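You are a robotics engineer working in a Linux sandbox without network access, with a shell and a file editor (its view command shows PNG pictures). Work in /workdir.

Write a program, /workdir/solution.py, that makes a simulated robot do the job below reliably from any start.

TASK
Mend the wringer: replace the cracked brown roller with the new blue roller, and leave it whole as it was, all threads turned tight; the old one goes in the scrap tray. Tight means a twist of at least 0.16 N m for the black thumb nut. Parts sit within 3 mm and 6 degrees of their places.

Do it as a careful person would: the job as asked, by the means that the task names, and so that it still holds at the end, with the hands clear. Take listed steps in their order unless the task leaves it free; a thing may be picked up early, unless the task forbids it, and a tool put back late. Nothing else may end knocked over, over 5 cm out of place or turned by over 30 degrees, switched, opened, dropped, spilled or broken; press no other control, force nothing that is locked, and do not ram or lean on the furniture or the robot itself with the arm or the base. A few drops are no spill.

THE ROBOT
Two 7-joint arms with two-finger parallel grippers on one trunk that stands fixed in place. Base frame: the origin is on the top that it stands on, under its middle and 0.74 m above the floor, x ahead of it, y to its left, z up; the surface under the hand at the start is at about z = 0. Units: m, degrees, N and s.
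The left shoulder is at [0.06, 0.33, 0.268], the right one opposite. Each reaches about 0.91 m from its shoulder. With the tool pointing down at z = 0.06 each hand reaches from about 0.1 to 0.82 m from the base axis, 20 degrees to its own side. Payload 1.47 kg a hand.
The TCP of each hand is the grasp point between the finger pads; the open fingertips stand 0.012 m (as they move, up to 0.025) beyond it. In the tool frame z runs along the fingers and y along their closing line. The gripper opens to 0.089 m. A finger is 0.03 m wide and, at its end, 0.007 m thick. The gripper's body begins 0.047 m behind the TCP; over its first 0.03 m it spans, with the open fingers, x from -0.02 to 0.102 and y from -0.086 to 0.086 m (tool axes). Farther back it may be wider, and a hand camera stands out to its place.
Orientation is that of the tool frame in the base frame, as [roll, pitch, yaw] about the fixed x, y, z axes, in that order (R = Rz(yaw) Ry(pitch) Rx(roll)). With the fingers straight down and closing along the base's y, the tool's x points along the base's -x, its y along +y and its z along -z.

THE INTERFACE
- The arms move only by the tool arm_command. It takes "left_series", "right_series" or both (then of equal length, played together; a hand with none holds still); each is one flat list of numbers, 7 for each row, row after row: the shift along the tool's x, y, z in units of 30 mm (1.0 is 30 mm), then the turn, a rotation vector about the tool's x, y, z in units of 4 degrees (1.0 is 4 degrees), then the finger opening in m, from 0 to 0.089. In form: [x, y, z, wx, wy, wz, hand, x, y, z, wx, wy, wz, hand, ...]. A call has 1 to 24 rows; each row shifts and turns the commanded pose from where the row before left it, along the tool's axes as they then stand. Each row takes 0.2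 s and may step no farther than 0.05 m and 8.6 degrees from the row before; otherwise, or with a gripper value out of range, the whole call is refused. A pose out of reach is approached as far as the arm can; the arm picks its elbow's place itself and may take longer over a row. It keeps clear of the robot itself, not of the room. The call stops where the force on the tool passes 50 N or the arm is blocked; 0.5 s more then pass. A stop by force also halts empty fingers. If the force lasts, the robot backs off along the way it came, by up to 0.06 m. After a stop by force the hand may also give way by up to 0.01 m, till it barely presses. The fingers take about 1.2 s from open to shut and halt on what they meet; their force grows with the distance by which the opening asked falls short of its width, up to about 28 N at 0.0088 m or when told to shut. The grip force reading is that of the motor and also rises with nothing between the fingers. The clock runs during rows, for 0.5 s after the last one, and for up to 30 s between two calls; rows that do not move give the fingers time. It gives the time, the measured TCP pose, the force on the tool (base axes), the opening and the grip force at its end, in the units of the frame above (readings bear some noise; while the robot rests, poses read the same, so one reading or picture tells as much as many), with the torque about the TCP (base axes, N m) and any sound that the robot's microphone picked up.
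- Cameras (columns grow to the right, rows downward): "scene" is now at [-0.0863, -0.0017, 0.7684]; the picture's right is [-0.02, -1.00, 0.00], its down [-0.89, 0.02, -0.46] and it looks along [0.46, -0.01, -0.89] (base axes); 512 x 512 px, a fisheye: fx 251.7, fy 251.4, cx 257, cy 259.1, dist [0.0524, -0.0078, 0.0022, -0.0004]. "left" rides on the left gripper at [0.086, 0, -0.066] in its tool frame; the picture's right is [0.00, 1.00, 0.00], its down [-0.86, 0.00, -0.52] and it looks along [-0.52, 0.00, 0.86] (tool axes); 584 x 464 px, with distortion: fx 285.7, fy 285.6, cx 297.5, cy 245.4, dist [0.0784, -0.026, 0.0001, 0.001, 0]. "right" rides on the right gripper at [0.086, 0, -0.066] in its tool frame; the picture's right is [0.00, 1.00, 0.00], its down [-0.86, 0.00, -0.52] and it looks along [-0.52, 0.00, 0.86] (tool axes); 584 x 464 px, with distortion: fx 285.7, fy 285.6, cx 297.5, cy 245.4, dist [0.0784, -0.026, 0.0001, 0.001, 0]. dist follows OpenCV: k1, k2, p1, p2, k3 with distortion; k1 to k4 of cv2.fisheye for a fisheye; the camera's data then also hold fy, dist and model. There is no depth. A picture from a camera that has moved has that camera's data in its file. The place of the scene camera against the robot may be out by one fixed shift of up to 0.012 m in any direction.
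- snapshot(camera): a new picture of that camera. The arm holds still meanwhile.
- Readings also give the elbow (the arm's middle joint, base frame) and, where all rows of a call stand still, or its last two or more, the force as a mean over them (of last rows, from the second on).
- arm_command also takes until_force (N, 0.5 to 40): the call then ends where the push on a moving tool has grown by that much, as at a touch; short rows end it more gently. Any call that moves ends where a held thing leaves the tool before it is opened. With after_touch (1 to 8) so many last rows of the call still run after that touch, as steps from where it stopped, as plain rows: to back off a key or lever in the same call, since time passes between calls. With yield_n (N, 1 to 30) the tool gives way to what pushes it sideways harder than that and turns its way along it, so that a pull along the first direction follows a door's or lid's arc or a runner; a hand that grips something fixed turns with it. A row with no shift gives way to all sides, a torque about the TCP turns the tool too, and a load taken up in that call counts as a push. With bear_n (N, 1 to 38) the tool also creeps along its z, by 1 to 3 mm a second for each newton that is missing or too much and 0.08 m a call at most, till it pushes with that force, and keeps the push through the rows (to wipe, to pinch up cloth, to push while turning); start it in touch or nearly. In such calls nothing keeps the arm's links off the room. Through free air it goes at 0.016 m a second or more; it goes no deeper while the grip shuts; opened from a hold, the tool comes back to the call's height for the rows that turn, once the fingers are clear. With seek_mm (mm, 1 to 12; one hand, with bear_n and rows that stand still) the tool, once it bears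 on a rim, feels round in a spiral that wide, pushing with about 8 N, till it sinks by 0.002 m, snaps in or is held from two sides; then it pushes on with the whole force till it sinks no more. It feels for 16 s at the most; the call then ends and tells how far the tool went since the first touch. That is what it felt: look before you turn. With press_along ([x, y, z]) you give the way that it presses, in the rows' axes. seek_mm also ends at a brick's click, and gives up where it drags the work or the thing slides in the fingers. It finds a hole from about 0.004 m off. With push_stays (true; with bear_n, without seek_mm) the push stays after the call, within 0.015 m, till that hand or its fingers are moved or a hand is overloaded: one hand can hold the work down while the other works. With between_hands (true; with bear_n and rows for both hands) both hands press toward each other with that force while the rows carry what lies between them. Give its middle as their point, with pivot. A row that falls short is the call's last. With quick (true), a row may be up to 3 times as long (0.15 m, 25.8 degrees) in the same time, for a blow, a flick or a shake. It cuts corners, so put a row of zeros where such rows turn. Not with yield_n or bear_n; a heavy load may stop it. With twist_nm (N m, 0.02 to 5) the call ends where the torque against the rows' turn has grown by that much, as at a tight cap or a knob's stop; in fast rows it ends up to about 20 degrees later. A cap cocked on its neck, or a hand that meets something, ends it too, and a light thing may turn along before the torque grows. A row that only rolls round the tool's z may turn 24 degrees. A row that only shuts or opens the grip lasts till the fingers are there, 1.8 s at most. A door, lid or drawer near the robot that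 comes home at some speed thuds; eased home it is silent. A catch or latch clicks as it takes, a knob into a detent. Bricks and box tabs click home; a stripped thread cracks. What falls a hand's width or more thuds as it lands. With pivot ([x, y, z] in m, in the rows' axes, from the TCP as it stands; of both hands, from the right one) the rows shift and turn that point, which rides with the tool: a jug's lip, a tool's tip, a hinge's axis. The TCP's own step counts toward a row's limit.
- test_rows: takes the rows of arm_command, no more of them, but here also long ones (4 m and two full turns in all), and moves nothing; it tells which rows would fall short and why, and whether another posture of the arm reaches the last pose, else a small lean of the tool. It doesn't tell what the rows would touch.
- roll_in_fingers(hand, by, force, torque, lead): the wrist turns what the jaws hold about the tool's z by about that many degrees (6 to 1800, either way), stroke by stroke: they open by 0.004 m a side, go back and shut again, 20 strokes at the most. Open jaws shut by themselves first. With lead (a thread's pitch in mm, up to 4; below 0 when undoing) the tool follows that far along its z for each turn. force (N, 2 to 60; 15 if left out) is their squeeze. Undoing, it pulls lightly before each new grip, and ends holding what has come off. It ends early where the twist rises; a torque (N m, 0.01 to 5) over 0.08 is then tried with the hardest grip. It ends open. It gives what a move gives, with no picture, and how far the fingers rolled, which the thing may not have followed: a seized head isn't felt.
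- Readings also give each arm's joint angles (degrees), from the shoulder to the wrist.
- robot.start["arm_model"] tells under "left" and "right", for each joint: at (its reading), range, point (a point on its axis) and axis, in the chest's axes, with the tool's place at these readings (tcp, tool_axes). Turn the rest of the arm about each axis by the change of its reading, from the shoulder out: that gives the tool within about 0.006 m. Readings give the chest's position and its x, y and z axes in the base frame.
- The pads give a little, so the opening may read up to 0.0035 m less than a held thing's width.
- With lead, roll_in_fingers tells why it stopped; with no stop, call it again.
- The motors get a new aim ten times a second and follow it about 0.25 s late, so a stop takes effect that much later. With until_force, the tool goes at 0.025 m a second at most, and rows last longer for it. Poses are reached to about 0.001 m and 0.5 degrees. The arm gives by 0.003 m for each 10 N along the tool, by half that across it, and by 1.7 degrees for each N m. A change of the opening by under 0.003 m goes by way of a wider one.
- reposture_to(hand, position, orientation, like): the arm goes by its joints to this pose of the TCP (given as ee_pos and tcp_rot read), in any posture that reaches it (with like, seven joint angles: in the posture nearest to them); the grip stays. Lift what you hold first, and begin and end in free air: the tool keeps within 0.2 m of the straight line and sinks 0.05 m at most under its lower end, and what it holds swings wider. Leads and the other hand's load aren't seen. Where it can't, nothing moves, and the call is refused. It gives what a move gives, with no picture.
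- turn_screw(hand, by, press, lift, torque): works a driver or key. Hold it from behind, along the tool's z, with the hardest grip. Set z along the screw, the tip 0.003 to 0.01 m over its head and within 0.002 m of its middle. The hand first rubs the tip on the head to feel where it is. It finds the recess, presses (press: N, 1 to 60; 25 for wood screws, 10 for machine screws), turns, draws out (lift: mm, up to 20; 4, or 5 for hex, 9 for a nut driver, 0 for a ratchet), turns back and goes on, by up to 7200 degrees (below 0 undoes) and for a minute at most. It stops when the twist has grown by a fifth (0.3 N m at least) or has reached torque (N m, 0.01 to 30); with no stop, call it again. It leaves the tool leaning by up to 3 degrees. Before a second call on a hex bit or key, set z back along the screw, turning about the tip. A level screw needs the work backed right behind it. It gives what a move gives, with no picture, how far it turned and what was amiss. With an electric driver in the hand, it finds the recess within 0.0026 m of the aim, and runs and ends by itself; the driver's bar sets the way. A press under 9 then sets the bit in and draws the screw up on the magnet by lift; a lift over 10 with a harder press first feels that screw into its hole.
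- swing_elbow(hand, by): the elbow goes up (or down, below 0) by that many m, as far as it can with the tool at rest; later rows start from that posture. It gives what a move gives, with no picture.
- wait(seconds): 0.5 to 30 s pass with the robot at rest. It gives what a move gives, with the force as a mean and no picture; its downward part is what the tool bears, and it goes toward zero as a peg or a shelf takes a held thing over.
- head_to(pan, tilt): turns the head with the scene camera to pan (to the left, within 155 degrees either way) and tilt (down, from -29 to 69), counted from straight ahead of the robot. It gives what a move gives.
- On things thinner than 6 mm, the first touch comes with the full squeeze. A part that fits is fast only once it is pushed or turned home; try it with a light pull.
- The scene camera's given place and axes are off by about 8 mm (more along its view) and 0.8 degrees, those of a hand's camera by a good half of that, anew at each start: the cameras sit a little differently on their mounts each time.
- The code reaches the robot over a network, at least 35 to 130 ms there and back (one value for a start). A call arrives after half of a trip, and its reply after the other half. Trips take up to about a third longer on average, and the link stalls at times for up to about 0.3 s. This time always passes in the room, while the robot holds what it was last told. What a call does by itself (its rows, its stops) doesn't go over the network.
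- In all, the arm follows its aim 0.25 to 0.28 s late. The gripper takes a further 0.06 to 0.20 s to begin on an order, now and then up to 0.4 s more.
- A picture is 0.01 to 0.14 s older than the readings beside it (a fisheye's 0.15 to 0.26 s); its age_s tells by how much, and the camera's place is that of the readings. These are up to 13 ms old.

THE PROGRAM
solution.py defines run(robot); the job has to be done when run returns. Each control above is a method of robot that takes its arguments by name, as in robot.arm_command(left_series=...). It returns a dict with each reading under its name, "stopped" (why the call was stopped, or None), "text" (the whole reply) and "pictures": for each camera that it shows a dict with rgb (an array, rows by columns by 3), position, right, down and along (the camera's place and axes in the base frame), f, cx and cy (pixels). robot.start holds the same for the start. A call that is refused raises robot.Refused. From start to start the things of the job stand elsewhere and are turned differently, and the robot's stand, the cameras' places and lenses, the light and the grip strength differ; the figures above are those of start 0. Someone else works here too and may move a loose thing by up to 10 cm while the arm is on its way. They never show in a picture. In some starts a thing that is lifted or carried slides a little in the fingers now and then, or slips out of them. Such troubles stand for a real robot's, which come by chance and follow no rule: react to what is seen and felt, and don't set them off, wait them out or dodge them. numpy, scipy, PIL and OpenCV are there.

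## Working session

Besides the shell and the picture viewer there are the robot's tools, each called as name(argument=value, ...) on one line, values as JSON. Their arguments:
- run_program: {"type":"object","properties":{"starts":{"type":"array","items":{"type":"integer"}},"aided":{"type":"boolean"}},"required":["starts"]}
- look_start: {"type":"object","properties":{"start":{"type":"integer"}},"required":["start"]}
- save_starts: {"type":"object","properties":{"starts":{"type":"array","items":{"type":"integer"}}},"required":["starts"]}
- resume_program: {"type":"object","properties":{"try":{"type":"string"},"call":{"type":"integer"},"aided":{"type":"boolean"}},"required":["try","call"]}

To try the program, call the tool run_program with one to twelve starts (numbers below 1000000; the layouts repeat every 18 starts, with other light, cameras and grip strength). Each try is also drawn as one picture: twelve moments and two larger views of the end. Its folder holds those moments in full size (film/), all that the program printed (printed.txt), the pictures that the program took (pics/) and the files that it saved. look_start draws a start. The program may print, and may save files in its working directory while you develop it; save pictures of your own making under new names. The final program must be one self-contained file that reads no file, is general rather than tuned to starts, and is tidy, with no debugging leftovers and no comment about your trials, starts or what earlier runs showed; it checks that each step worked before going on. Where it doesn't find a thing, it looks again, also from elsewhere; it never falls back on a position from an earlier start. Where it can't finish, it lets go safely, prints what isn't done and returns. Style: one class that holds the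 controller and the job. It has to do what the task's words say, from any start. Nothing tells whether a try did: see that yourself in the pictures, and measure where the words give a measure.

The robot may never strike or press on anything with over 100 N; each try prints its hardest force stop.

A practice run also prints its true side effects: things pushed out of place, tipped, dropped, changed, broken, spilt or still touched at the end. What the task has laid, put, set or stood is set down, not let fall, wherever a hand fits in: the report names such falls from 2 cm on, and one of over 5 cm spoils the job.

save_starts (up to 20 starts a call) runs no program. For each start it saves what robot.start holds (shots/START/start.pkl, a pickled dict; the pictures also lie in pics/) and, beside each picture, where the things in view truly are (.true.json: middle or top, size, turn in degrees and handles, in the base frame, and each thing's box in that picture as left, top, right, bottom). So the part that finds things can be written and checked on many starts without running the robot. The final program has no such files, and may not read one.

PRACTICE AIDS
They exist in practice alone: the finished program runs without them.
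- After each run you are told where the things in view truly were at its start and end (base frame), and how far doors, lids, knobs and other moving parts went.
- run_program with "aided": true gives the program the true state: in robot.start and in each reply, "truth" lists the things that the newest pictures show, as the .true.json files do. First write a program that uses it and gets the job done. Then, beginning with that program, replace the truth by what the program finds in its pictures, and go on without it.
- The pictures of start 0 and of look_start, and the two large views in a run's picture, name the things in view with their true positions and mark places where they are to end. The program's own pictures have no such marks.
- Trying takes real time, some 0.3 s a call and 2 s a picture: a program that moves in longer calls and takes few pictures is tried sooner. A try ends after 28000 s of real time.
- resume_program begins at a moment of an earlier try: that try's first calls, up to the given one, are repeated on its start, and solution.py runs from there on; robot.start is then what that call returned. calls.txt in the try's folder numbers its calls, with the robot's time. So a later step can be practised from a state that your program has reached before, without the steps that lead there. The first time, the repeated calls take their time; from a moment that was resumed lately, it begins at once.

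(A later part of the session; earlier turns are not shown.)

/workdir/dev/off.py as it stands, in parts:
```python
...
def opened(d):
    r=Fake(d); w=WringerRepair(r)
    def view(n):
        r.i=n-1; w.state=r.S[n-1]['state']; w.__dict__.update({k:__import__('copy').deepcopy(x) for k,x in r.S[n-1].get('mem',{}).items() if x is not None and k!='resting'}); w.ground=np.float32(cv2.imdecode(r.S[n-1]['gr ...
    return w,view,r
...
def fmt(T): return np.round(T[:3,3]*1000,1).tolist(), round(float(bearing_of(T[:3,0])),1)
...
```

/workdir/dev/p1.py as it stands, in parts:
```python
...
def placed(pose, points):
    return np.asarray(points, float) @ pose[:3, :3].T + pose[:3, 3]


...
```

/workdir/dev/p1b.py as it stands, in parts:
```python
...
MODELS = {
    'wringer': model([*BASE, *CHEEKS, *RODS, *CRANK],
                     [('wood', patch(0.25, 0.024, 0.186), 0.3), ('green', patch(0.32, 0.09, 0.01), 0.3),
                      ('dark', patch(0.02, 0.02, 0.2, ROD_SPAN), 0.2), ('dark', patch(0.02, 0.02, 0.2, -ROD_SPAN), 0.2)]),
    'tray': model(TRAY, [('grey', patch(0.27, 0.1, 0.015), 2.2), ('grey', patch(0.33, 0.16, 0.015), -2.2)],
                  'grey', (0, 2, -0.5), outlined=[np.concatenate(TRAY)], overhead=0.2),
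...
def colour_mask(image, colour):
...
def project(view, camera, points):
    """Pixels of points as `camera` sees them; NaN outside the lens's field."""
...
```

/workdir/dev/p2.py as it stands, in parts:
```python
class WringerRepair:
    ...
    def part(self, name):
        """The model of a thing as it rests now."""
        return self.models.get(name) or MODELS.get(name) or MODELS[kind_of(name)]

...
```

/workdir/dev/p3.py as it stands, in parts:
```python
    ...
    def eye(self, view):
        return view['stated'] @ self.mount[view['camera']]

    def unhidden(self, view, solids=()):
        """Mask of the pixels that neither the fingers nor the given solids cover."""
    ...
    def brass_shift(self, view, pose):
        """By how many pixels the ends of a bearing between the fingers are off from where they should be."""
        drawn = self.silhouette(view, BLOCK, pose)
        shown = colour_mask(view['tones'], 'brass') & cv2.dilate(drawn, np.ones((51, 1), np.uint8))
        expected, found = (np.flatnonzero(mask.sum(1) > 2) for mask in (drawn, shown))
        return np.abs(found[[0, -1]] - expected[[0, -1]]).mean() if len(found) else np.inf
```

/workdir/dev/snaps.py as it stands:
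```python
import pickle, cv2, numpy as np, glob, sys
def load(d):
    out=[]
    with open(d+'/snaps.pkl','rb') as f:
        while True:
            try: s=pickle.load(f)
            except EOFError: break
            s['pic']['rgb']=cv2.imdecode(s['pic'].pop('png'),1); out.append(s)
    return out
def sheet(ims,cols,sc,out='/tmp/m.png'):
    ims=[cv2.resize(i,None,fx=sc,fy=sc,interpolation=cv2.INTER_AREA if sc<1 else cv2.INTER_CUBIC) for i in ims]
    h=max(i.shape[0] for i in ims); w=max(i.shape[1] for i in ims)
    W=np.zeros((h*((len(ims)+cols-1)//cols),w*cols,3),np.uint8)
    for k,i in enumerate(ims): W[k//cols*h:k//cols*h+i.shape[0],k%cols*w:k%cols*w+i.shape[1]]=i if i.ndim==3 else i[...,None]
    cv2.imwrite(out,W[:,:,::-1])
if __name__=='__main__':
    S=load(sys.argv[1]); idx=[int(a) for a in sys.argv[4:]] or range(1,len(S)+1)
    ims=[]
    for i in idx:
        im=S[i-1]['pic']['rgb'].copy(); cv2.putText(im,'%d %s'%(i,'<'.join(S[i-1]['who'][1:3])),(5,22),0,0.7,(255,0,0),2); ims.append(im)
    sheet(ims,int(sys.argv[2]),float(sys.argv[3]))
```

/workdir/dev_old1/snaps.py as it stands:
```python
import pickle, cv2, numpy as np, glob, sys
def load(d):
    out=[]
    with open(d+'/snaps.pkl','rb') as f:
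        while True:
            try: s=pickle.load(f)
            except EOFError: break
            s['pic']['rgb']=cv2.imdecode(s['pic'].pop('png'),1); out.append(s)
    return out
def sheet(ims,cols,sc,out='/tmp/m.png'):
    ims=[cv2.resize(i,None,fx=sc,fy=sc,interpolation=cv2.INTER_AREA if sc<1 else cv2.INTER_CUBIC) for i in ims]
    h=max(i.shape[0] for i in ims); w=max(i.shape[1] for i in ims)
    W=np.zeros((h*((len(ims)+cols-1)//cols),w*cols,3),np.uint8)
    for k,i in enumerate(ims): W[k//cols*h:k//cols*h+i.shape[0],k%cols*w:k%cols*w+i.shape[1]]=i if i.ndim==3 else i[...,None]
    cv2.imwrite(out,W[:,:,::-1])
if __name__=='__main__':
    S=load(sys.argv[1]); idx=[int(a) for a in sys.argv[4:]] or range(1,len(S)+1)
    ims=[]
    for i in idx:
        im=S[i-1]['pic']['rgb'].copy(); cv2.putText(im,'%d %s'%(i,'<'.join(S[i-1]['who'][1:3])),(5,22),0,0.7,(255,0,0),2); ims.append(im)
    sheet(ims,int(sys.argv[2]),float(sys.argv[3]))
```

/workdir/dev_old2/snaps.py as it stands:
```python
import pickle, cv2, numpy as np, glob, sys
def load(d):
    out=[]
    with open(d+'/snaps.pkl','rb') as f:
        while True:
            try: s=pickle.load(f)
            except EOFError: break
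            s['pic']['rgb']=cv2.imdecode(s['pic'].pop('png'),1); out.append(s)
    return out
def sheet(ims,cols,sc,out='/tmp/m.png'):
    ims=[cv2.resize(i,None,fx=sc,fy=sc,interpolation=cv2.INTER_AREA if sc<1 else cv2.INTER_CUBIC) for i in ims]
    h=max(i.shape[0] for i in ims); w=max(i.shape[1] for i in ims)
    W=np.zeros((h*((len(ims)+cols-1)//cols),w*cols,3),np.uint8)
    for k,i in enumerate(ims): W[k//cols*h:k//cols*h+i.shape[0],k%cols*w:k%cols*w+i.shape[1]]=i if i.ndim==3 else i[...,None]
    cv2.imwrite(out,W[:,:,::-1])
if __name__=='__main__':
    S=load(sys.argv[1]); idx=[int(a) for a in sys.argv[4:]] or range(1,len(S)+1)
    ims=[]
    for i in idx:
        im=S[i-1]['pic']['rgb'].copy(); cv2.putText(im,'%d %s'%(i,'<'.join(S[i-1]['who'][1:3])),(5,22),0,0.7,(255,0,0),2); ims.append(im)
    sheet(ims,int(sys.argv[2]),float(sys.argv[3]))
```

run_program(starts=[18,19,25,100,22,23,29,20,30,32,3,27], aided=true)

```text
start 18: the program ran to its end; ended at 1473 s after 705 calls; force stops 0; side effects: none; picture: runs/017_start18/film.png
truly, at the start (base frame, m): white geared roller middle [0.294, -0.03, 0.062], turned -90.0 degrees; blue roller middle [0.194, 0.176, 0.02], turned 169.0 degrees; pressure bar middle [0.294, -0.03, 0.176], turned -90.0 degrees; black thumb nut middle [0.295, 0.12, 0.195], turned -90.0 degrees; black thumb nut middle [0.295, -0.18, 0.195], turned -90.0 degrees; cracked brown roller middle [0.294, -0.03, 0.102], turned -90.0 degrees; wringer scrap top [0.365, -0.38, 0.004], turned -90.0 degrees
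truly, at the end (base frame, m): white geared roller middle [0.295, -0.03, 0.062], turned -90.0 degrees; blue roller middle [0.294, -0.03, 0.102], turned -90.0 degrees; pressure bar middle [0.295, -0.03, 0.176], turned -90.0 degrees; black thumb nut middle [0.295, 0.12, 0.195], turned 13.0 degrees; black thumb nut middle [0.295, -0.18, 0.195], turned 25.0 degrees; cracked brown roller middle [0.365, -0.393, 0.024], turned -1.0 degrees; wringer scrap top [0.365, -0.38, 0.004], turned -90.0 degrees; scrap tray middle [0.365, -0.38, 0.015], turned -90.0 degrees
done 1472.5

start 19: the program ran to its end; ended at 470 s after 272 calls; force stops 0; side effects: none; picture: runs/017_start19/film.png
truly, at the start (base frame, m): white geared roller middle [0.194, 0.32, 0.062], turned -90.0 degrees; blue roller middle [0.057, 0.507, 0.02], turned -67.0 degrees; pressure bar middle [0.194, 0.32, 0.176], turned -90.0 degrees; bronze bearing middle [0.195, 0.425, 0.129], turned -90.0 degrees; pressure spring middle [0.195, 0.425, 0.151], turned -90.0 degrees; black thumb nut middle [0.195, 0.47, 0.195], turned -90.0 degrees; black thumb nut middle [0.195, 0.17, 0.195], turned -90.0 degrees; cracked brown roller middle [0.194, 0.32, 0.102], turned -90.0 degrees; wringer scrap top [0.265, -0.03, 0.004], turned -90.0 degrees
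truly, at the end (base frame, m): white geared roller middle [0.195, 0.32, 0.062], turned -90.0 degrees; blue roller middle [0.057, 0.507, 0.02], turned -67.0 degrees; pressure bar middle [0.451, 0.109, 0.01], turned -60.0 degrees; pressure spring middle [0.193, 0.425, 0.151], turned -90.0 degrees; bronze bearing middle [0.351, 0.09, 0.021], turned -120.0 degrees; pressure spring middle [0.351, 0.09, 0.043], turned -120.0 degrees; black thumb nut middle [0.051, 0.689, 0.009], turned 92.0 degrees; black thumb nut middle [0.332, 0.169, 0.009], turned 61.0 degrees; cracked brown roller middle [0.195, 0.32, 0.102], turned -90.0 degrees; wringer scrap top [0.265, -0.03, 0.004], turned -90.0 degrees; leaflet middle [0.486, 0.383, 0.133], turned -69.0 degrees
Stopped, as no hand can move the near bearing. Not done: lift out the near bearing, scrap the old roller, put in the new roller, put in the near bearing, put in the far bearing, put in the bar, screw on the near nut, screw on the far nut, check the old roller
done 469.9

start 25: the program ran to its end; ended at 2413 s after 1073 calls; force stops 0; side effects: none; picture: runs/017_start25/film.png
truly, at the start (base frame, m): white geared roller middle [0.244, 0.07, 0.062], turned -90.0 degrees; blue roller middle [0.426, 0.204, 0.02], turned -72.0 degrees; pressure bar middle [0.244, 0.07, 0.176], turned -90.0 degrees; black thumb nut middle [0.245, 0.22, 0.195], turned -90.0 degrees; black thumb nut middle [0.245, -0.08, 0.195], turned -90.0 degrees; cracked brown roller middle [0.244, 0.07, 0.102], turned -90.0 degrees; wringer scrap top [0.315, -0.28, 0.004], turned -90.0 degrees
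truly, at the end (base frame, m): white geared roller middle [0.245, 0.07, 0.062], turned -90.0 degrees; blue roller middle [0.245, 0.069, 0.102], turned -90.0 degrees; pressure bar middle [0.51, 0.451, 0.01], turned -90.0 degrees; bronze bearing middle [0.245, 0.174, 0.129], turned 90.0 degrees; pressure spring middle [0.362, 0.009, 0.009], turned -5.0 degrees; bronze bearing middle [0.385, 0.011, 0.021], turned -3.0 degrees; pressure spring middle [0.385, 0.011, 0.043], turned -9.0 degrees; black thumb nut middle [0.409, 0.091, 0.014], turned -30.0 degrees; black thumb nut middle [0.37, -0.09, 0.009], turned 47.0 degrees; cracked brown roller middle [0.313, -0.281, 0.024], turned 180.0 degrees; wringer scrap top [0.315, -0.28, 0.004], turned -90.0 degrees
Stopped, as the near spring is not to be found. Not done: put in the near bearing, put in the far bearing, put in the bar, screw on the near nut, screw on the far nut, check the old roller
done 2412.6

start 100: the program ran to its end; ended at 1249 s after 678 calls; force stops 0; side effects: none; picture: runs/017_start100/film.png
truly, at the start (base frame, m): white geared roller middle [0.195, 0.32, 0.062], turned -90.0 degrees; blue roller middle [0.063, 0.631, 0.02], turned -57.0 degrees; pressure bar middle [0.194, 0.32, 0.176], turned -90.0 degrees; bronze bearing middle [0.195, 0.425, 0.129], turned -90.0 degrees; pressure spring middle [0.195, 0.425, 0.151], turned -90.0 degrees; black thumb nut middle [0.195, 0.47, 0.195], turned -90.0 degrees; black thumb nut middle [0.195, 0.17, 0.195], turned -90.0 degrees; cracked brown roller middle [0.195, 0.32, 0.102], turned -90.0 degrees; wringer scrap top [0.265, -0.03, 0.004], turned -90.0 degrees; scrap tray middle [0.265, -0.03, 0.015], turned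 -90.0 degrees
truly, at the end (base frame, m): white geared roller middle [0.195, 0.32, 0.062], turned -90.0 degrees; blue roller middle [0.195, 0.32, 0.102], turned -90.0 degrees; pressure bar middle [0.196, 0.319, 0.176], turned -90.0 degrees; bronze bearing middle [0.195, 0.214, 0.129], turned -90.0 degrees; pressure spring middle [0.195, 0.214, 0.151], turned -90.0 degrees; black thumb nut middle [0.195, 0.47, 0.195], turned 15.0 degrees; black thumb nut middle [0.195, 0.17, 0.195], turned 53.0 degrees; cracked brown roller middle [0.266, -0.03, 0.024], turned 179.0 degrees; wringer scrap top [0.265, -0.03, 0.004], turned -90.0 degrees
done 1248.6

start 22: the program ran to its end; ended at 1302 s after 590 calls; force stops 0; side effects: none; picture: runs/017_start22/film.png
truly, at the start (base frame, m): white geared roller middle [0.244, 0.02, 0.062], turned -90.0 degrees; blue roller middle [0.257, 0.21, 0.02], turned -179.0 degrees; pressure bar middle [0.244, 0.02, 0.176], turned -90.0 degrees; bronze bearing middle [0.245, 0.125, 0.129], turned -90.0 degrees; black thumb nut middle [0.245, 0.17, 0.195], turned -90.0 degrees; black thumb nut middle [0.245, -0.13, 0.195], turned -90.0 degrees; cracked brown roller middle [0.244, 0.02, 0.102], turned -90.0 degrees; wringer scrap top [0.315, -0.33, 0.004], turned -90.0 degrees; leaflet middle [0.642, -0.02, 0.133], turned -83.0 degrees
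truly, at the end (base frame, m): white geared roller middle [0.245, 0.02, 0.062], turned -90.0 degrees; blue roller middle [0.245, 0.02, 0.102], turned -90.0 degrees; pressure bar middle [0.245, 0.02, 0.176], turned -90.0 degrees; black thumb nut middle [0.245, 0.17, 0.195], turned 30.0 degrees; black thumb nut middle [0.245, -0.13, 0.195], turned -5.0 degrees; cracked brown roller middle [0.318, -0.332, 0.024], turned 180.0 degrees; wringer scrap top [0.315, -0.33, 0.004], turned -90.0 degrees
done 1301.9

start 23: the program ran to its end; ended at 1612 s after 742 calls; force stops 0; side effects: none; picture: runs/017_start23/film.png
truly, at the start (base frame, m): white geared roller middle [0.294, 0.02, 0.062], turned -90.0 degrees; blue roller middle [0.12, 0.221, 0.02], turned -4.0 degrees; pressure bar middle [0.294, 0.02, 0.176], turned -90.0 degrees; bronze bearing middle [0.295, 0.125, 0.129], turned -90.0 degrees; black thumb nut middle [0.295, 0.17, 0.195], turned -90.0 degrees; black thumb nut middle [0.295, -0.13, 0.195], turned -90.0 degrees; cracked brown roller middle [0.294, 0.02, 0.102], turned -90.0 degrees; wringer scrap top [0.365, -0.33, 0.004], turned -90.0 degrees; leaflet middle [0.569, -0.018, 0.133], turned -97.0 degrees; scrap tray middle [0.365, -0.33, 0.015], turned -90.0 degrees
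truly, at the end (base frame, m): white geared roller middle [0.295, 0.02, 0.062], turned -90.0 degrees; blue roller middle [0.295, 0.021, 0.102], turned -90.0 degrees; pressure bar middle [0.33, 0.49, 0.01], turned 0.0 degrees; bronze bearing middle [0.574, 0.471, 0.012], turned -74.0 degrees; pressure spring middle [0.596, 0.477, 0.011], turned -77.0 degrees; bronze bearing middle [0.19, -0.071, 0.021], turned -90.0 degrees; pressure spring middle [0.19, -0.071, 0.043], turned -91.0 degrees; black thumb nut middle [0.39, 0.23, 0.009], turned 93.0 degrees; black thumb nut middle [0.171, 0.01, 0.009], turned -40.0 degrees; cracked brown roller middle [0.365, -0.33, 0.024], turned 1.0 degrees; wringer scrap top [0.365, -0.33, 0.004], turned -90.0 degrees
Stopped, as the near bearing does not get to its place. Not done: put in the near bearing, put in the far bearing, put in the bar, screw on the near nut, screw on the far nut, check the old roller
done 1612.3

start 29: the program ran to its end; ended at 1429 s after 654 calls; force stops 0; side effects: none; picture: runs/017_start29/film.png
truly, at the start (base frame, m): white geared roller middle [0.294, 0.22, 0.062], turned -90.0 degrees; blue roller middle [0.206, 0.481, 0.02], turned 136.0 degrees; pressure bar middle [0.294, 0.22, 0.176], turned -90.0 degrees; bronze bearing middle [0.295, 0.325, 0.129], turned -90.0 degrees; bronze bearing middle [0.295, 0.115, 0.129], turned -90.0 degrees; black thumb nut middle [0.295, 0.37, 0.195], turned -90.0 degrees; black thumb nut middle [0.295, 0.07, 0.195], turned -90.0 degrees; cracked brown roller middle [0.294, 0.22, 0.102], turned -90.0 degrees; wringer scrap top [0.365, -0.13, 0.004], turned -90.0 degrees
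truly, at the end (base frame, m): white geared roller middle [0.294, 0.22, 0.062], turned -90.0 degrees; blue roller middle [0.295, 0.22, 0.102], turned 90.0 degrees; pressure bar middle [0.295, 0.221, 0.176], turned -90.0 degrees; bronze bearing middle [0.294, 0.325, 0.129], turned -90.0 degrees; bronze bearing middle [0.294, 0.115, 0.129], turned -90.0 degrees; black thumb nut middle [0.295, 0.37, 0.195], turned 48.0 degrees; black thumb nut middle [0.295, 0.07, 0.195], turned 127.0 degrees; cracked brown roller middle [0.365, -0.13, 0.024], turned 180.0 degrees; wringer scrap top [0.365, -0.13, 0.004], turned -90.0 degrees
done 1429.2

start 20: the program ran to its end; ended at 1238 s after 589 calls; force stops 0; side effects: none; picture: runs/017_start20/film.png
truly, at the start (base frame, m): white geared roller middle [0.294, 0.32, 0.062], turned -90.0 degrees; blue roller middle [0.077, 0.508, 0.02], turned 122.0 degrees; pressure bar middle [0.294, 0.32, 0.176], turned -90.0 degrees; black thumb nut middle [0.295, 0.47, 0.195], turned -90.0 degrees; black thumb nut middle [0.295, 0.17, 0.195], turned -90.0 degrees; cracked brown roller middle [0.294, 0.32, 0.102], turned -90.0 degrees; wringer scrap top [0.365, -0.03, 0.004], turned -90.0 degrees
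truly, at the end (base frame, m): white geared roller middle [0.295, 0.32, 0.062], turned -90.0 degrees; blue roller middle [0.295, 0.32, 0.102], turned 90.0 degrees; pressure bar middle [0.295, 0.32, 0.176], turned -90.0 degrees; bronze bearing middle [0.295, 0.425, 0.129], turned -90.0 degrees; bronze bearing middle [0.294, 0.215, 0.129], turned -90.0 degrees; pressure spring middle [0.294, 0.215, 0.151], turned -89.0 degrees; black thumb nut middle [0.295, 0.47, 0.195], turned 41.0 degrees; black thumb nut middle [0.295, 0.17, 0.195], turned 55.0 degrees; cracked brown roller middle [0.35, -0.03, 0.024], turned 179.0 degrees; wringer scrap top [0.365, -0.03, 0.004], turned -90.0 degrees
done 1237.7

start 30: the program ran to its end; ended at 507 s after 283 calls; force stops 0; side effects: none; picture: runs/017_start30/film.png
truly, at the start (base frame, m): white geared roller middle [0.194, 0.32, 0.062], turned -90.0 degrees; blue roller middle [0.058, 0.624, 0.02], turned 88.0 degrees; pressure bar middle [0.194, 0.32, 0.176], turned -90.0 degrees; bronze bearing middle [0.195, 0.425, 0.129], turned -90.0 degrees; pressure spring middle [0.195, 0.425, 0.151], turned -90.0 degrees; black thumb nut middle [0.195, 0.47, 0.195], turned -90.0 degrees; black thumb nut middle [0.195, 0.17, 0.195], turned -90.0 degrees; cracked brown roller middle [0.194, 0.32, 0.102], turned -90.0 degrees; wringer scrap top [0.265, -0.03, 0.004], turned -90.0 degrees; scrap tray middle [0.265, -0.03, 0.015], turned -90.0 degrees
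truly, at the end (base frame, m): white geared roller middle [0.195, 0.32, 0.062], turned -90.0 degrees; blue roller middle [0.058, 0.624, 0.02], turned 88.0 degrees; pressure bar middle [0.15, 0.83, 0.01], turned 0.0 degrees; pressure spring middle [0.193, 0.425, 0.151], turned -90.0 degrees; bronze bearing middle [0.351, 0.09, 0.021], turned -90.0 degrees; pressure spring middle [0.351, 0.09, 0.043], turned -90.0 degrees; black thumb nut middle [-0.05, 0.609, 0.009], turned 86.0 degrees; black thumb nut middle [0.33, 0.171, 0.009], turned 1.0 degrees; cracked brown roller middle [0.195, 0.32, 0.102], turned -90.0 degrees; wringer scrap top [0.265, -0.03, 0.004], turned -90.0 degrees; leaflet middle [0.481, 0.358, 0.133], turned -72.0 degrees
Stopped, as no hand can move the near bearing. Not done: lift out the near bearing, scrap the old roller, put in the new roller, put in the near bearing, put in the far bearing, put in the bar, screw on the near nut, screw on the far nut, check the old roller
done 506.4

start 32: the program ran to its end; ended at 1306 s after 678 calls; force stops 0; side effects: none; picture: runs/017_start32/film.png
truly, at the start (base frame, m): white geared roller middle [0.195, 0.32, 0.062], turned -90.0 degrees; blue roller middle [-0.002, 0.724, 0.02], turned 39.0 degrees; pressure bar middle [0.194, 0.32, 0.176], turned -90.0 degrees; bronze bearing middle [0.195, 0.425, 0.129], turned -90.0 degrees; pressure spring middle [0.195, 0.425, 0.151], turned -90.0 degrees; black thumb nut middle [0.195, 0.47, 0.195], turned -90.0 degrees; black thumb nut middle [0.195, 0.17, 0.195], turned -90.0 degrees; cracked brown roller middle [0.195, 0.32, 0.102], turned -90.0 degrees; wringer scrap top [0.265, -0.03, 0.004], turned -90.0 degrees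; scrap tray middle [0.265, -0.03, 0.015], turned -90.0 degrees
truly, at the end (base frame, m): white geared roller middle [0.195, 0.32, 0.062], turned -90.0 degrees; blue roller middle [0.195, 0.32, 0.102], turned -90.0 degrees; pressure bar middle [0.195, 0.32, 0.176], turned -90.0 degrees; bronze bearing middle [0.195, 0.215, 0.129], turned -90.0 degrees; pressure spring middle [0.195, 0.215, 0.151], turned -90.0 degrees; black thumb nut middle [0.195, 0.47, 0.195], turned 12.0 degrees; black thumb nut middle [0.195, 0.17, 0.195], turned 39.0 degrees; cracked brown roller middle [0.25, -0.031, 0.024], turned 180.0 degrees; wringer scrap top [0.265, -0.03, 0.004], turned -90.0 degrees
done 1305.5

start 3: the program ran to its end; ended at 1259 s after 611 calls; force stops 0; side effects: none; picture: runs/017_start3/film.png
truly, at the start (base frame, m): white geared roller middle [0.294, -0.03, 0.062], turned -90.0 degrees; blue roller middle [0.248, 0.195, 0.02], turned 175.0 degrees; pressure bar middle [0.294, -0.03, 0.176], turned -90.0 degrees; bronze bearing middle [0.295, 0.075, 0.129], turned -90.0 degrees; bronze bearing middle [0.295, -0.135, 0.129], turned -90.0 degrees; black thumb nut middle [0.295, 0.12, 0.195], turned -90.0 degrees; black thumb nut middle [0.295, -0.18, 0.195], turned -90.0 degrees; cracked brown roller middle [0.294, -0.03, 0.102], turned -90.0 degrees; wringer scrap top [0.365, -0.38, 0.004], turned -90.0 degrees; scrap tray middle [0.365, -0.38, 0.015], turned -90.0 degrees; leaflet middle [0.637, -0.028, 0.133], turned -105.0 degrees
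truly, at the end (base frame, m): white geared roller middle [0.294, -0.03, 0.062], turned -90.0 degrees; blue roller middle [0.295, -0.03, 0.102], turned -90.0 degrees; pressure bar middle [0.295, -0.029, 0.176], turned -90.0 degrees; black thumb nut middle [0.295, 0.12, 0.195], turned 10.0 degrees; black thumb nut middle [0.295, -0.18, 0.195], turned 40.0 degrees; cracked brown roller middle [0.368, -0.374, 0.024], turned 1.0 degrees; wringer scrap top [0.365, -0.38, 0.004], turned -90.0 degrees; scrap tray middle [0.365, -0.38, 0.015], turned -90.0 degrees
done 1258.6

start 27: the program ran to its end; ended at 1228 s after 594 calls; force stops 0; side effects: none; picture: runs/017_start27/film.png
truly, at the start (base frame, m): white geared roller middle [0.294, 0.32, 0.062], turned -90.0 degrees; pressure bar middle [0.294, 0.32, 0.176], turned -90.0 degrees; bronze bearing middle [0.295, 0.425, 0.129], turned -90.0 degrees; bronze bearing middle [0.295, 0.215, 0.129], turned -90.0 degrees; black thumb nut middle [0.295, 0.47, 0.195], turned -90.0 degrees; black thumb nut middle [0.295, 0.17, 0.195], turned -90.0 degrees; cracked brown roller middle [0.294, 0.32, 0.102], turned -90.0 degrees; wringer scrap top [0.365, -0.03, 0.004], turned -90.0 degrees
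truly, at the end (base frame, m): white geared roller middle [0.295, 0.32, 0.062], turned -90.0 degrees; blue roller middle [0.295, 0.319, 0.102], turned 90.0 degrees; pressure bar middle [0.295, 0.32, 0.176], turned -90.0 degrees; bronze bearing middle [0.294, 0.425, 0.129], turned -90.0 degrees; bronze bearing middle [0.295, 0.214, 0.129], turned -90.0 degrees; pressure spring middle [0.295, 0.215, 0.151], turned -90.0 degrees; black thumb nut middle [0.295, 0.47, 0.195], turned 40.0 degrees; black thumb nut middle [0.295, 0.17, 0.195], turned 54.0 degrees; cracked brown roller middle [0.365, -0.03, 0.024], turned 180.0 degrees; wringer scrap top [0.365, -0.03, 0.004], turned -90.0 degrees
done 1227.7
```

```bash
cd /workdir; for s in 18 19 25 100 22 23 29 20 30 32 3 27; do f=runs/017_start$s/log.txt; echo "== $s: $(grep -c blocked $f) blocked, $(grep -c '  test' $f) tests; $(grep -E '^# (DROPPED|missed|caught)' $f | cut -c3-60 | tr '\n' ';' | cut -c1-400)"; echo "   $(grep '^# recentre' $f | tail -1 | cut -c30-); askew $(grep '^# askew' $f | awk '{printf "%s ", $NF}'); steel $(grep '^# steel' $f | grep bearing | awk '{printf "%s ", $NF}'); fit $(grep '^# fit in' $f | sed 's/# fit in //; s/\[.*\] \(.*\) \[.*/\1/; s/near //; s/far //; s/new //' | tr '\n' ',')"; done
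```

```text
== 18: 0 blocked, 36 tests; missed new roller None 0.0554;DROPPED new roller ([203.2, 138.8, 190.1], -144.1);
    0.0) ([295.2, -30.1, 0.0], -89.9); askew 5.0 7.0 ; steel 0.67 0.7 0.81 0.82 ; fit roller -0.1,bearing 1.3,bearing -0.3,bar 20.0,bar -0.4,nut -1.7,nut -2.5,
== 19: 0 blocked, 46 tests; 
    0.0) ([195.0, 320.0, 0.0], -90.0); askew ; steel ; fit 
== 25: 0 blocked, 24 tests; DROPPED new roller ([259.0, 67.9, 159.7], -90.2);missed new roller stopped in row 11 (left hand): the force;missed new roller stopped in row 11 (left hand): the force;missed new roller stopped in row 10 (left hand): the force;missed new roller stopped in row 11 (left hand): the force;missed new roller stopped in row 10 (left hand): the force;DROPPED new roller ([243.3, 87.3, 166.2], -90.7);DROPPED
    0.0) ([245.1, 69.9, 0.0], -90.0); askew 4.0 ; steel 0.03 ; fit roller -0.2,bearing 0.5,spring 19.2,spring 19.1,spring 18.9,spring 19.3,spring 19.3,spring 18.9,spring 19.0,spring 19.0,spring 18.8,spring 18.9,spring 19.1,spring 19.0,spring 19.0,
== 100: 0 blocked, 112 tests; 
    0.0) ([195.1, 319.9, 0.0], -90.0); askew 2.0 2.0 ; steel 0.8 0.73 0.86 0.88 ; fit roller -0.1,bearing -0.3,bearing 0.0,bar -0.3,nut -2.0,nut -1.7,
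== 22: 0 blocked, 12 tests; caught True 0.05;
    0.0) ([244.9, 20.0, 0.0], -90.1); askew 3.0 1.0 ; steel 0.66 0.62 0.75 0.74 ; fit roller -0.2,bearing 1.1,bearing -0.1,bar 23.9,bar 3.0,nut -1.6,nut -1.9,
== 23: 7 blocked, 31 tests; DROPPED near bearing ([184.3, 126.0, 173.8], -0.3);DROPPED near bearing ([541.8, 348.3, 50.6], -163.1);
   0.0) ([295.0, 20.0, 0.0], -90.0); askew 9.0 9.5 9.5 9.5 9.0 8.0 10.0 9.0 ; steel 0.65 0.64 0.63 0.65 0.64 0.65 0.64 0.63 0.63 0.51 0.48 0.59 0.67 0.66 ; fit roller -0.1,
== 29: 0 blocked, 15 tests; DROPPED far nut ([197.6, 48.9, 172.2], -107.5);
    0.0) ([295.0, 220.0, 0.0], -90.0); askew 5.0 9.5 3.5 ; steel 0.76 0.71 0.53 0.52 0.69 ; fit roller -0.1,bearing -0.2,bearing 2.8,bar 0.0,nut -1.2,nut -2.0,
== 20: 0 blocked, 14 tests; 
   0.0) ([295.0, 320.0, 0.0], -90.0); askew 2.0 1.0 ; steel 0.7 0.8 0.88 0.83 ; fit roller -0.0,bearing 0.7,bearing -0.2,bar -0.1,nut -1.5,nut -1.1,
== 30: 0 blocked, 40 tests; 
   0.0) ([195.0, 320.1, 0.0], -90.0); askew ; steel ; fit 
== 32: 0 blocked, 88 tests; 
    0.0) ([195.0, 320.0, 0.0], -90.0); askew 5.5 5.5 ; steel 0.77 0.76 0.86 0.86 ; fit roller -0.3,bearing -0.3,bearing -0.3,bar -0.3,nut -1.2,nut -1.0,
== 3: 0 blocked, 18 tests; caught True -0.01;
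    0.0) ([294.9, -30.0, 0.0], -90.0); askew 4.5 4.5 4.5 ; steel 0.77 0.68 0.79 0.83 ; fit roller -0.1,bearing 18.0,bearing 1.4,bearing -0.3,bar -0.2,nut -0.7,nut -1.2,
== 27: 0 blocked, 12 tests; 
   , 0.0) ([294.9, 320.0, 0.0], -90.0); askew 7.0 5.5 ; steel 0.87 0.75 0.88 0.89 ; fit roller 0.1,bearing 2.9,bearing 1.0,bar 0.9,nut -1.6,nut -1.5,
```

```bash
cd /workdir && n=$(grep -n "# plan near bearing" runs/017_start23/log.txt | sed -n 2p | cut -d: -f1); sed -n "$n,\$p" runs/017_start23/log.txt | grep -E "^#|true" | cut -c1-250 | head -60
```

```text
# plan near bearing left True ([176.8, 90.3, 33.7], 0.4) [ 0.53  0.   -0.85] ([283.4, 125.0, 141.7], -0.0) [ 0.53 -0.   -0.85]
  true [('bearing', [0.188, 0.09, 0.021], -90.0, 0), (' spring', [0.188, 0.091, 0.043], -90.0, 0)]
# confirm near bearing ([187.2, 90.9, 0.0], 89.4) 0.94 1.4 1.0
  true [('bearing', [0.295, 0.126, 0.16], -90.0, 0), (' spring', [0.295, 0.126, 0.182], -90.0, 0)]
# askew near bearing 9.0
# set down near bearing -0.1 True
  true [('bearing', [0.19, 0.09, 0.021], -90.0, 0), (' spring', [0.19, 0.09, 0.043], -90.0, 0)]
  true [('bearing', [0.19, 0.09, 0.021], -90.0, 0), (' spring', [0.19, 0.09, 0.043], -90.0, 0)]
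  true [('bearing', [0.19, 0.09, 0.021], -90.0, 0), (' spring', [0.19, 0.09, 0.043], -90.0, 0)]
# match near bearing ([188.3, 89.6, 0.0], 0.0) 1.56
# recognise near bearing ([188.3, 89.6, 0.0], 0.0) [('bearing', ([190.4, 89.8, 0.0], -90.4), (0.87), (0.77)), ('edgewise bearing', ([189.4, 89.9, 0.0], -0.7), (0.53), (0.51))]
# steel near bearing 0.64
# plan near bearing left True ([178.8, 89.9, 33.7], -0.4) [ 0.53 -0.   -0.85] ([283.4, 125.0, 141.7], -0.0) [ 0.53 -0.   -0.85]
  true [('bearing', [0.19, 0.09, 0.021], -90.0, 0), (' spring', [0.19, 0.09, 0.043], -90.0, 0)]
# confirm near bearing ([188.9, 89.7, 0.0], -90.0) 0.94 1.5 0.4
  true [('bearing', [0.295, 0.125, 0.16], -90.0, 0), (' spring', [0.295, 0.126, 0.182], -90.0, 0)]
# askew near bearing 9.5
# set down near bearing 0.1 True
  true [('bearing', [0.188, 0.091, 0.021], -90.0, 0), (' spring', [0.188, 0.091, 0.043], -90.0, 0)]
  true [('bearing', [0.188, 0.091, 0.021], -90.0, 0), (' spring', [0.188, 0.091, 0.043], -90.0, 0)]
  true [('bearing', [0.188, 0.091, 0.021], -90.0, 0), (' spring', [0.188, 0.091, 0.043], -90.0, 0)]
# match near bearing ([186.1, 90.6, 0.0], 0.0) 1.55
# recognise near bearing ([186.1, 90.6, 0.0], 0.0) [('bearing', ([188.2, 90.7, 0.0], -89.0), (0.88), (0.76)), ('edgewise bearing', ([187.4, 90.5, 0.0], -1.2), (0.54), (0.53))]
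# steel near bearing 0.63
# plan near bearing left True ([176.5, 90.5, 33.7], 1.0) [ 0.53  0.01 -0.85] ([283.4, 125.0, 141.7], -0.0) [ 0.53 -0.   -0.85]
  true [('bearing', [0.188, 0.091, 0.021], -90.0, 0), (' spring', [0.188, 0.091, 0.043], -90.0, 0)]
# confirm near bearing ([186.7, 90.9, 0.0], -90.7) 0.94 1.5 1.6
  true [('bearing', [0.294, 0.125, 0.16], -89.0, 0), (' spring', [0.294, 0.125, 0.182], -89.0, 0)]
# askew near bearing 9.5
# set down near bearing -0.1 True
  true [('bearing', [0.19, 0.09, 0.021], -89.0, 0), (' spring', [0.19, 0.09, 0.043], -89.0, 0)]
  true [('bearing', [0.19, 0.09, 0.021], -89.0, 0), (' spring', [0.19, 0.09, 0.043], -89.0, 0)]
  true [('bearing', [0.19, 0.09, 0.021], -89.0, 0), (' spring', [0.19, 0.09, 0.043], -89.0, 0)]
# match near bearing ([188.3, 88.1, 0.0], 0.0) 1.55
# recognise near bearing ([188.3, 88.1, 0.0], 0.0) [('bearing', ([190.6, 90.1, 0.0], 90.1), (0.87), (0.77)), ('edgewise bearing', ([189.4, 90.1, 0.0], -1.2), (0.55), (0.51))]
# steel near bearing 0.65
# plan near bearing left True ([178.9, 90.1, 33.7], 0.1) [ 0.53  0.   -0.85] ([283.4, 125.0, 141.7], -0.0) [ 0.53 -0.   -0.85]
  true [('bearing', [0.19, 0.09, 0.021], -89.0, 0), (' spring', [0.19, 0.09, 0.043], -89.0, 0)]
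# confirm near bearing ([188.9, 89.8, 0.0], 90.1) 0.94 1.7 0.1
  true [(' spring', [0.294, 0.125, 0.183], -89.0, 0), ('bearing', [0.295, 0.125, 0.161], -90.0, 0)]
# askew near bearing 9.5
# set down near bearing -0.2 True
  true [('bearing', [0.19, 0.088, 0.021], -90.0, 0), (' spring', [0.189, 0.088, 0.043], -89.0, 0)]
  true [('bearing', [0.19, 0.088, 0.021], -90.0, 0), (' spring', [0.189, 0.088, 0.043], -89.0, 0)]
  true [('bearing', [0.19, 0.088, 0.021], -90.0, 0), (' spring', [0.189, 0.088, 0.043], -89.0, 0)]
# match near bearing ([188.1, 87.4, 0.0], 0.0) 1.54
# recognise near bearing ([188.1, 87.4, 0.0], 0.0) [('bearing', ([189.8, 88.1, 0.0], -90.0), (0.84), (0.76)), ('edgewise bearing', ([188.7, 88.3, 0.0], 0.0), (0.54), (0.52))]
# steel near bearing 0.64
# plan near bearing left True ([178.1, 88.1, 33.7], -0.0) [ 0.53 -0.   -0.85] ([283.4, 125.0, 141.7], -0.0) [ 0.53 -0.   -0.85]
  true [(' spring', [0.189, 0.088, 0.043], -89.0, 0), ('bearing', [0.19, 0.088, 0.021], -90.0, 0)]
# confirm near bearing ([188.5, 88.0, 0.0], -90.1) 0.92 1.3 0.0
  true [('bearing', [0.295, 0.125, 0.16], -90.0, 0), (' spring', [0.295, 0.125, 0.182], -90.0, 0)]
# askew near bearing 9.0
# set down near bearing 2.8 True
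  true [(' spring', [0.19, 0.09, 0.043], -90.0, 0), ('bearing', [0.191, 0.09, 0.021], -90.0, 0)]
  true [('bearing', [0.191, 0.09, 0.021], -90.0, 0), (' spring', [0.19, 0.09, 0.043], -90.0, 0)]
  true [(' spring', [0.19, 0.09, 0.043], -90.0, 0), ('bearing', [0.191, 0.09, 0.021], -90.0, 0)]
# match near bearing ([189.9, 87.7, 0.0], 0.0) 1.56
# recognise near bearing ([189.9, 87.7, 0.0], 0.0) [('bearing', ([190.7, 89.9, 0.0], 89.7), (0.87), (0.77)), ('edgewise bearing', ([190.0, 89.7, 0.0], -4.4), (0.54), (0.52))]
# steel near bearing 0.65
```

```bash
cd /workdir && cat > dev/t24.py <<'E'
exec(open('/workdir/dev/off.py').read())
ims=[]
for d,k in (('23',0),('23',5),('29',0),('29',1),('18',1),('27',0),('32',0),('20',1)):
    w,view,r=opened('runs/017_start'+d)
    n=[s['n'] for s in r.S if 'askew' in s['who']][k]
    v=view(n); pose=v['tool']@w.held[2]; part=MODELS['bearing']
    im=cv2.resize(v['rgb'],None,fx=3,fy=3,interpolation=cv2.INTER_CUBIC)
    for s in part.solids:
        px=(project(v,w.eye(v),placed(pose,s))+.5)*3-.5
        cv2.polylines(im,[cv2.convexHull(px.astype(np.int32))],True,(255,0,0),1)
    c=(project(v,w.eye(v),placed(pose,[0,0,0.035]))*3).astype(int); sl=np.s_[c[1]-170:c[1]+210,c[0]-130:c[0]+130]
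    ims.append(im[sl])
    m=np.dstack([colour_mask(v['tones'],'brass')*255,colour_mask(v['tones'],'steel')*160,~w.unhidden(v)*200]).astype(np.uint8)
    ims.append(cv2.resize(m,None,fx=3,fy=3,interpolation=cv2.INTER_NEAREST)[sl])
    print(d,w.brass_shift(v,pose),fmt(pose),[(t['centre'],t['tilt']) for t in v['truth'] if 'bearing' in t['name'] and t['centre'][2]>0.14])
sheet(ims,8,0.75)
E
python3 dev/t24.py
```

```text
23 9.0 ([295.2, 125.7, 138.7], 90.0) [([0.295, 0.126, 0.16], 0)]
23 8.0 ([294.8, 124.9, 138.9], 90.2) [([0.294, 0.125, 0.157], 0)]
29 5.0 ([295.5, 324.3, 138.8], -90.0) [([0.296, 0.324, 0.16], 0)]
29 9.5 ([294.9, 115.0, 138.7], -90.3) [([0.295, 0.115, 0.159], 0)]
18 7.0 ([295.6, -136.0, 138.8], -89.8) [([0.296, -0.136, 0.16], 0)]
27 7.0 ([295.2, 424.5, 139.5], -89.8) [([0.295, 0.424, 0.157], 1)]
32 5.5 ([195.3, 425.0, 139.1], -90.0) [([0.195, 0.425, 0.16], 0)]
20 1.0 ([295.1, 215.1, 138.3], -89.6) [([0.295, 0.215, 0.159], 0)]
```

View /tmp/m.png

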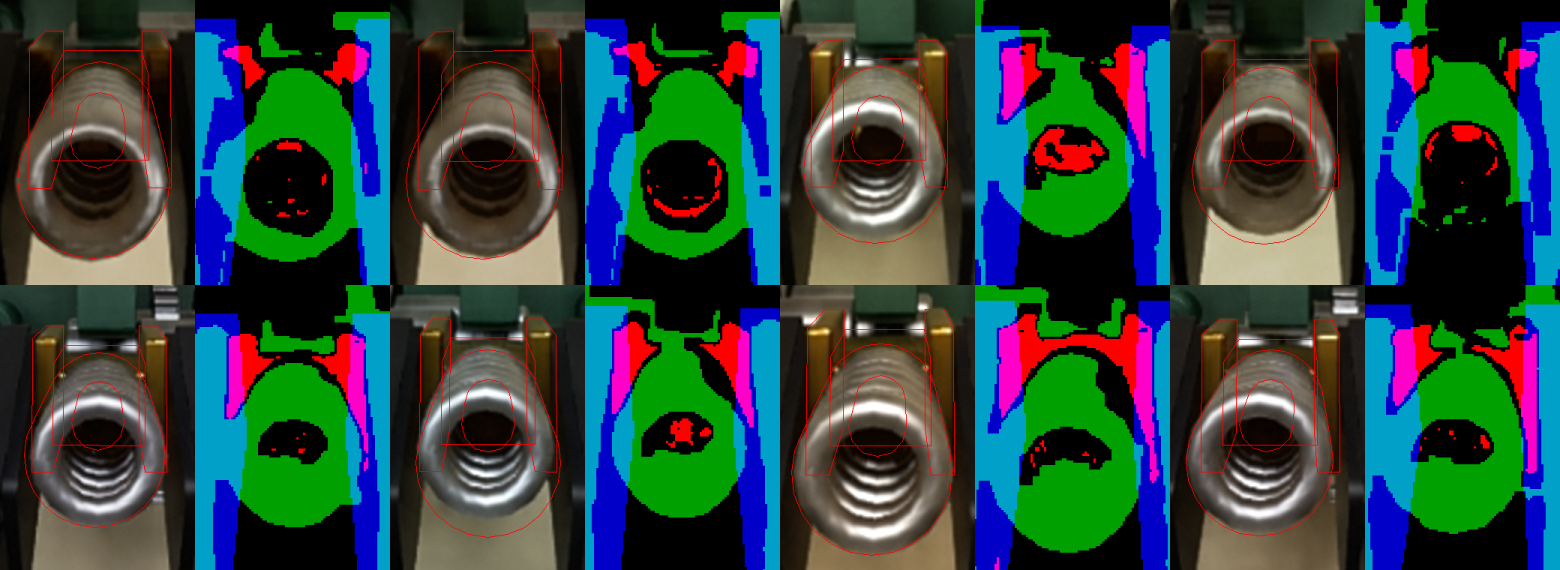

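```bash
cd /workdir && n=$(grep -n "# plan new roller" runs/017_start25/log.txt | sed -n 1p | cut -d: -f1); sed -n "$n,\$p" runs/017_start25/log.txt | grep -E "^#" | grep -vE "fit in near spring|caught" | cut -c1-210 | head -90
```

```text
# plan new roller left True ([426.7, 203.8, 27.0], -72.0) [-0. -0. -1.] ([245.1, 69.9, 109.0], -90.0) [-0. -0. -1.]
# confirm new roller ([426.4, 204.2, 0.0], 108.1) 0.91 0.5 0.1
# DROPPED new roller ([259.0, 67.9, 159.7], -90.2)
# confirm new roller ([248.0, 67.7, 82.0], 91.4) 0.08 3.6 1.4
# match new roller ([327.3, 39.7, 0.0], 87.0) 0.94
# match new roller ([331.3, 47.7, 0.0], 87.0) 0.94
# recognise new roller ([331.3, 47.7, 0.0], 87.0) [('new roller', ([329.5, 44.9, 0.0], 86.3), (0.72), (0.95))]
# match new roller ([329.5, 48.9, 0.0], 87.0) 0.96
# recognise new roller ([329.5, 48.9, 0.0], 87.0) [('new roller', ([329.3, 44.8, 0.0], 86.3), (0.72), (0.95))]
# plan new roller left True ([333.9, 48.7, 34.8], -89.5) [-0.28 -0.24 -0.93] ([245.1, 74.0, 117.4], -90.0) [ 0.   -0.26 -0.97]
# confirm new roller ([329.6, 44.5, 0.0], 86.6) 0.82 0.4 0.3
# missed new roller stopped in row 11 (left hand): the force on the tool changed by as much as was asked; the commanded pose now lies on the row's line, as far along as the tool got 0.0559
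# match new roller ([329.3, 48.8, 0.0], 87.0) 0.96
# recognise new roller ([329.3, 48.8, 0.0], 87.0) [('new roller', ([329.6, 44.8, 0.0], 86.1), (0.73), (0.95))]
# plan new roller left True ([333.5, 59.6, 40.8], -93.9) [-0.14  0.01 -0.99] ([245.1, 84.9, 123.0], -90.0) [-0. -0. -1.]
# confirm new roller ([329.3, 44.4, 0.0], 86.6) 0.77 0.5 0.5
# missed new roller stopped in row 11 (left hand): the force on the tool changed by as much as was asked; the commanded pose now lies on the row's line, as far along as the tool got 0.0563
# match new roller ([329.6, 48.8, 0.0], 87.0) 0.96
# recognise new roller ([329.6, 48.8, 0.0], 87.0) [('new roller', ([329.4, 45.0, 0.0], 86.2), (0.71), (0.96))]
# plan new roller left True ([334.4, 55.5, 34.8], 82.0) [-0.25  0.28 -0.93] ([245.1, 80.8, 117.4], 90.0) [-0.    0.26 -0.97]
# confirm new roller ([328.9, 44.5, 0.0], 85.8) 0.79 0.8 0.4
# missed new roller stopped in row 10 (left hand): the force on the tool changed by as much as was asked; the commanded pose now lies on the row's line, as far along as the tool got 0.056
# match new roller ([329.4, 45.0, 0.0], 87.0) 0.96
# recognise new roller ([329.4, 45.0, 0.0], 87.0) [('new roller', ([329.6, 44.7, 0.0], 86.2), (0.71), (0.95))]
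# plan new roller left True ([333.6, 59.5, 40.8], -93.8) [-0.14  0.01 -0.99] ([245.1, 84.9, 123.0], -90.0) [-0. -0. -1.]
# confirm new roller ([329.3, 44.6, 0.0], 86.6) 0.83 0.4 0.4
# missed new roller stopped in row 11 (left hand): the force on the tool changed by as much as was asked; the commanded pose now lies on the row's line, as far along as the tool got 0.0556
# match new roller ([329.6, 48.7, 0.0], 87.0) 0.96
# recognise new roller ([329.6, 48.7, 0.0], 87.0) [('new roller', ([329.6, 44.8, 0.0], 86.1), (0.72), (0.95))]
# plan new roller left True ([334.6, 55.3, 34.8], 81.9) [-0.25  0.28 -0.93] ([245.1, 80.8, 117.4], 90.0) [-0.    0.26 -0.97]
# confirm new roller ([329.3, 45.3, 0.0], 86.0) 0.82 0.6 0.1
# missed new roller stopped in row 10 (left hand): the force on the tool changed by as much as was asked; the commanded pose now lies on the row's line, as far along as the tool got 0.056
# match new roller ([329.6, 48.8, 0.0], 87.0) 0.96
# recognise new roller ([329.6, 48.8, 0.0], 87.0) [('new roller', ([329.8, 44.8, 0.0], 86.1), (0.72), (0.95))]
# plan new roller left True ([333.8, 59.6, 40.8], -93.9) [-0.14  0.01 -0.99] ([245.1, 84.9, 123.0], -90.0) [-0. -0. -1.]
# confirm new roller ([329.2, 44.6, 0.0], 86.6) 0.83 0.7 0.5
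# DROPPED new roller ([243.3, 87.3, 166.2], -90.7)
# confirm new roller ([249.2, 70.4, 82.0], 91.4) 0.05 4.2 1.4
# match new roller ([325.0, 69.3, 0.0], 90.0) 0.96
# recognise new roller ([325.0, 69.3, 0.0], 90.0) [('new roller', ([326.8, 72.1, 0.0], 88.7), (0.81), (0.96))]
# match new roller ([326.8, 72.1, 0.0], 90.0) 0.96
# recognise new roller ([326.8, 72.1, 0.0], 90.0) [('new roller', ([326.7, 71.9, 0.0], 88.6), (0.77), (0.96))]
# plan new roller left True ([330.8, 56.8, 35.4], 88.6) [-0.28  0.01 -0.96] ([245.1, 54.9, 118.0], 90.0) [ 0.  0. -1.]
# confirm new roller ([326.8, 72.5, 0.0], 87.8) 0.89 0.6 0.8
# fit in new roller [0. 0.] -0.2 [-0.  -0.7]
# confirm new roller ([244.6, 69.6, 82.0], -90.5) 0.8 0.6 0.5
# match near bearing ([384.5, 79.2, 0.0], 0.0) 1.79
# recognise near bearing ([384.5, 79.2, 0.0], 0.0) [('edgewise bearing', ([386.0, 82.8, 0.0], -124.2), (0.91), (0.88)), ('lying bearing', ([386.1, 82.9, 0.0], -123.8), (0.84), (0.88))]
# steel near bearing 0.03
# match near spring ([472.0, 126.8, 0.0], 0.0) 1.5
# match near spring ([468.0, 126.8, 0.0], 0.0) 1.46
# recognise near spring ([468.0, 126.8, 0.0], 0.0) [('spring', ([469.7, 129.0, 0.0], -124.2), (0.69), (0.65)), ('lying spring', ([469.6, 129.0, 0.0], -93.8), (0.55), (0.59))]
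# plan near bearing left False ([386.0, 82.8, 32.5], -49.2) [-0. -0. -1.] ([430.0, 230.0, 32.5], -19.2) [-0. -0. -1.]
# confirm near bearing ([385.7, 83.0, 0.0], -124.5) 0.89 0.3 0.4
# set down near bearing -0.1 True
# match near bearing ([430.1, 235.1, 0.0], 0.0) 1.74
# recognise near bearing ([430.1, 235.1, 0.0], 0.0) [('edgewise bearing', ([430.9, 235.7, 0.0], -90.2), (0.83), (0.88)), ('lying bearing', ([430.8, 235.6, 0.0], -89.0), (0.76), (0.86))]
# plan near bearing left True ([430.9, 227.2, 30.5], -90.2) [ 0.    0.26 -0.97] ([437.9, 243.6, 28.0], -120.2) [-0.44 -0.75 -0.5 ]
# confirm near bearing ([431.0, 233.0, 0.0], -89.3) 0.8 2.7 0.9
# set down near bearing 20.9 True
# DROPPED near bearing ([408.7, 170.1, 77.2], -120.2)
# match near bearing ([394.8, 173.7, 0.0], 0.0) 1.67
# recognise near bearing ([394.8, 173.7, 0.0], 0.0) [('edgewise bearing', ([396.2, 176.3, 0.0], -122.5), (0.86), (0.88)), ('lying bearing', ([396.2, 176.2, 0.0], -121.4), (0.86), (0.87))]
# match near bearing ([394.2, 172.3, 0.0], 0.0) 1.67
# recognise near bearing ([394.2, 172.3, 0.0], 0.0) [('edgewise bearing', ([396.4, 176.5, 0.0], -120.1), (0.83), (0.87)), ('lying bearing', ([396.3, 176.3, 0.0], -124.3), (0.84), (0.84))]
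# plan near bearing left False ([396.4, 176.5, 32.5], -15.1) [-0. -0. -1.] ([410.0, 70.0, 32.5], -75.1) [-0. -0. -1.]
# confirm near bearing ([397.6, 176.7, 0.0], -120.1) 0.75 1.2 0.0
# set down near bearing 0.2 True
# match near bearing ([415.4, 69.1, 0.0], 0.0) 1.79
# recognise near bearing ([415.4, 69.1, 0.0], 0.0) [('edgewise bearing', ([416.1, 68.8, 0.0], 176.2), (0.86), (0.88)), ('lying bearing', ([416.1, 68.9, 0.0], 176.6), (0.83), (0.87))]
# plan near bearing left False ([416.1, 68.8, 32.5], -93.8) [-0.  0. -1.] ([470.0, 10.0, 32.5], -153.8) [-0.  0. -1.]
# confirm near bearing ([416.2, 69.2, 0.0], 176.8) 0.93 0.4 0.6
# set down near bearing 0.1 True
# match near bearing ([425.3, 81.7, 0.0], 0.0) 1.76
# match near bearing ([425.3, 83.7, 0.0], 0.0) 1.74
# recognise near bearing ([425.3, 83.7, 0.0], 0.0) [('edgewise bearing', ([425.4, 84.0, 0.0], 117.2), (0.85), (0.91)), ('lying bearing', ([425.4, 84.1, 0.0], 116.9), (0.8), (0.89))]
# plan near bearing left True ([421.5, 91.6, 30.5], 117.2) [ 0.12 -0.23 -0.97] ([449.2, 34.3, 28.0], 87.2) [ 0.04  0.86 -0.5 ]
# confirm near bearing ([424.8, 86.0, 0.0], 115.9) 0.91 2.1 1.3
# set down near bearing 1.6 True
# match near bearing ([449.3, 46.9, 0.0], 0.0) 1.71
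# recognise near bearing ([449.3, 46.9, 0.0], 0.0) [('bearing', ([449.7, 47.0, 0.0], 177.2), (0.88), (0.9)), ('edgewise bearing', ([450.1, 49.4, 0.0], 15.1), (0.6), (0.66))]
# plan near bearing left True ([449.1, 35.3, 33.7], 87.2) [ 0.03  0.53 -0.85] ([256.7, 174.9, 141.7], -180.0) [-0.53 -0.   -0.85]
# confirm near bearing ([449.0, 45.3, 0.0], 175.0) 0.89 1.9 2.2
# askew near bearing 4.0
# fit in near bearing [0. 0.] 0.5 [ 0.2 -0. ]
# confirm near bearing ([245.1, 175.1, 108.0], -91.6) 0.59 0.2 1.6
# match near spring ([467.7, 127.0, 0.0], 0.0) 1.47
# recognise near spring ([467.7, 127.0, 0.0], 0.0) [('spring', ([469.9, 128.4, 0.0], -124.2), (0.62), (0.69)), ('lying spring', ([471.2, 128.7, 0.0], -94.4), (0.6), (0.58))]
# plan near spring left True ([469.9, 128.4, 37.1], -169.2) [-0.  0. -1.] ([245.1, 174.9, 173.1], -120.0) [-0.  0. -1.]
# confirm near spring ([468.4, 129.4, 0.0], -124.2) 0.43 1.8 0.0
```

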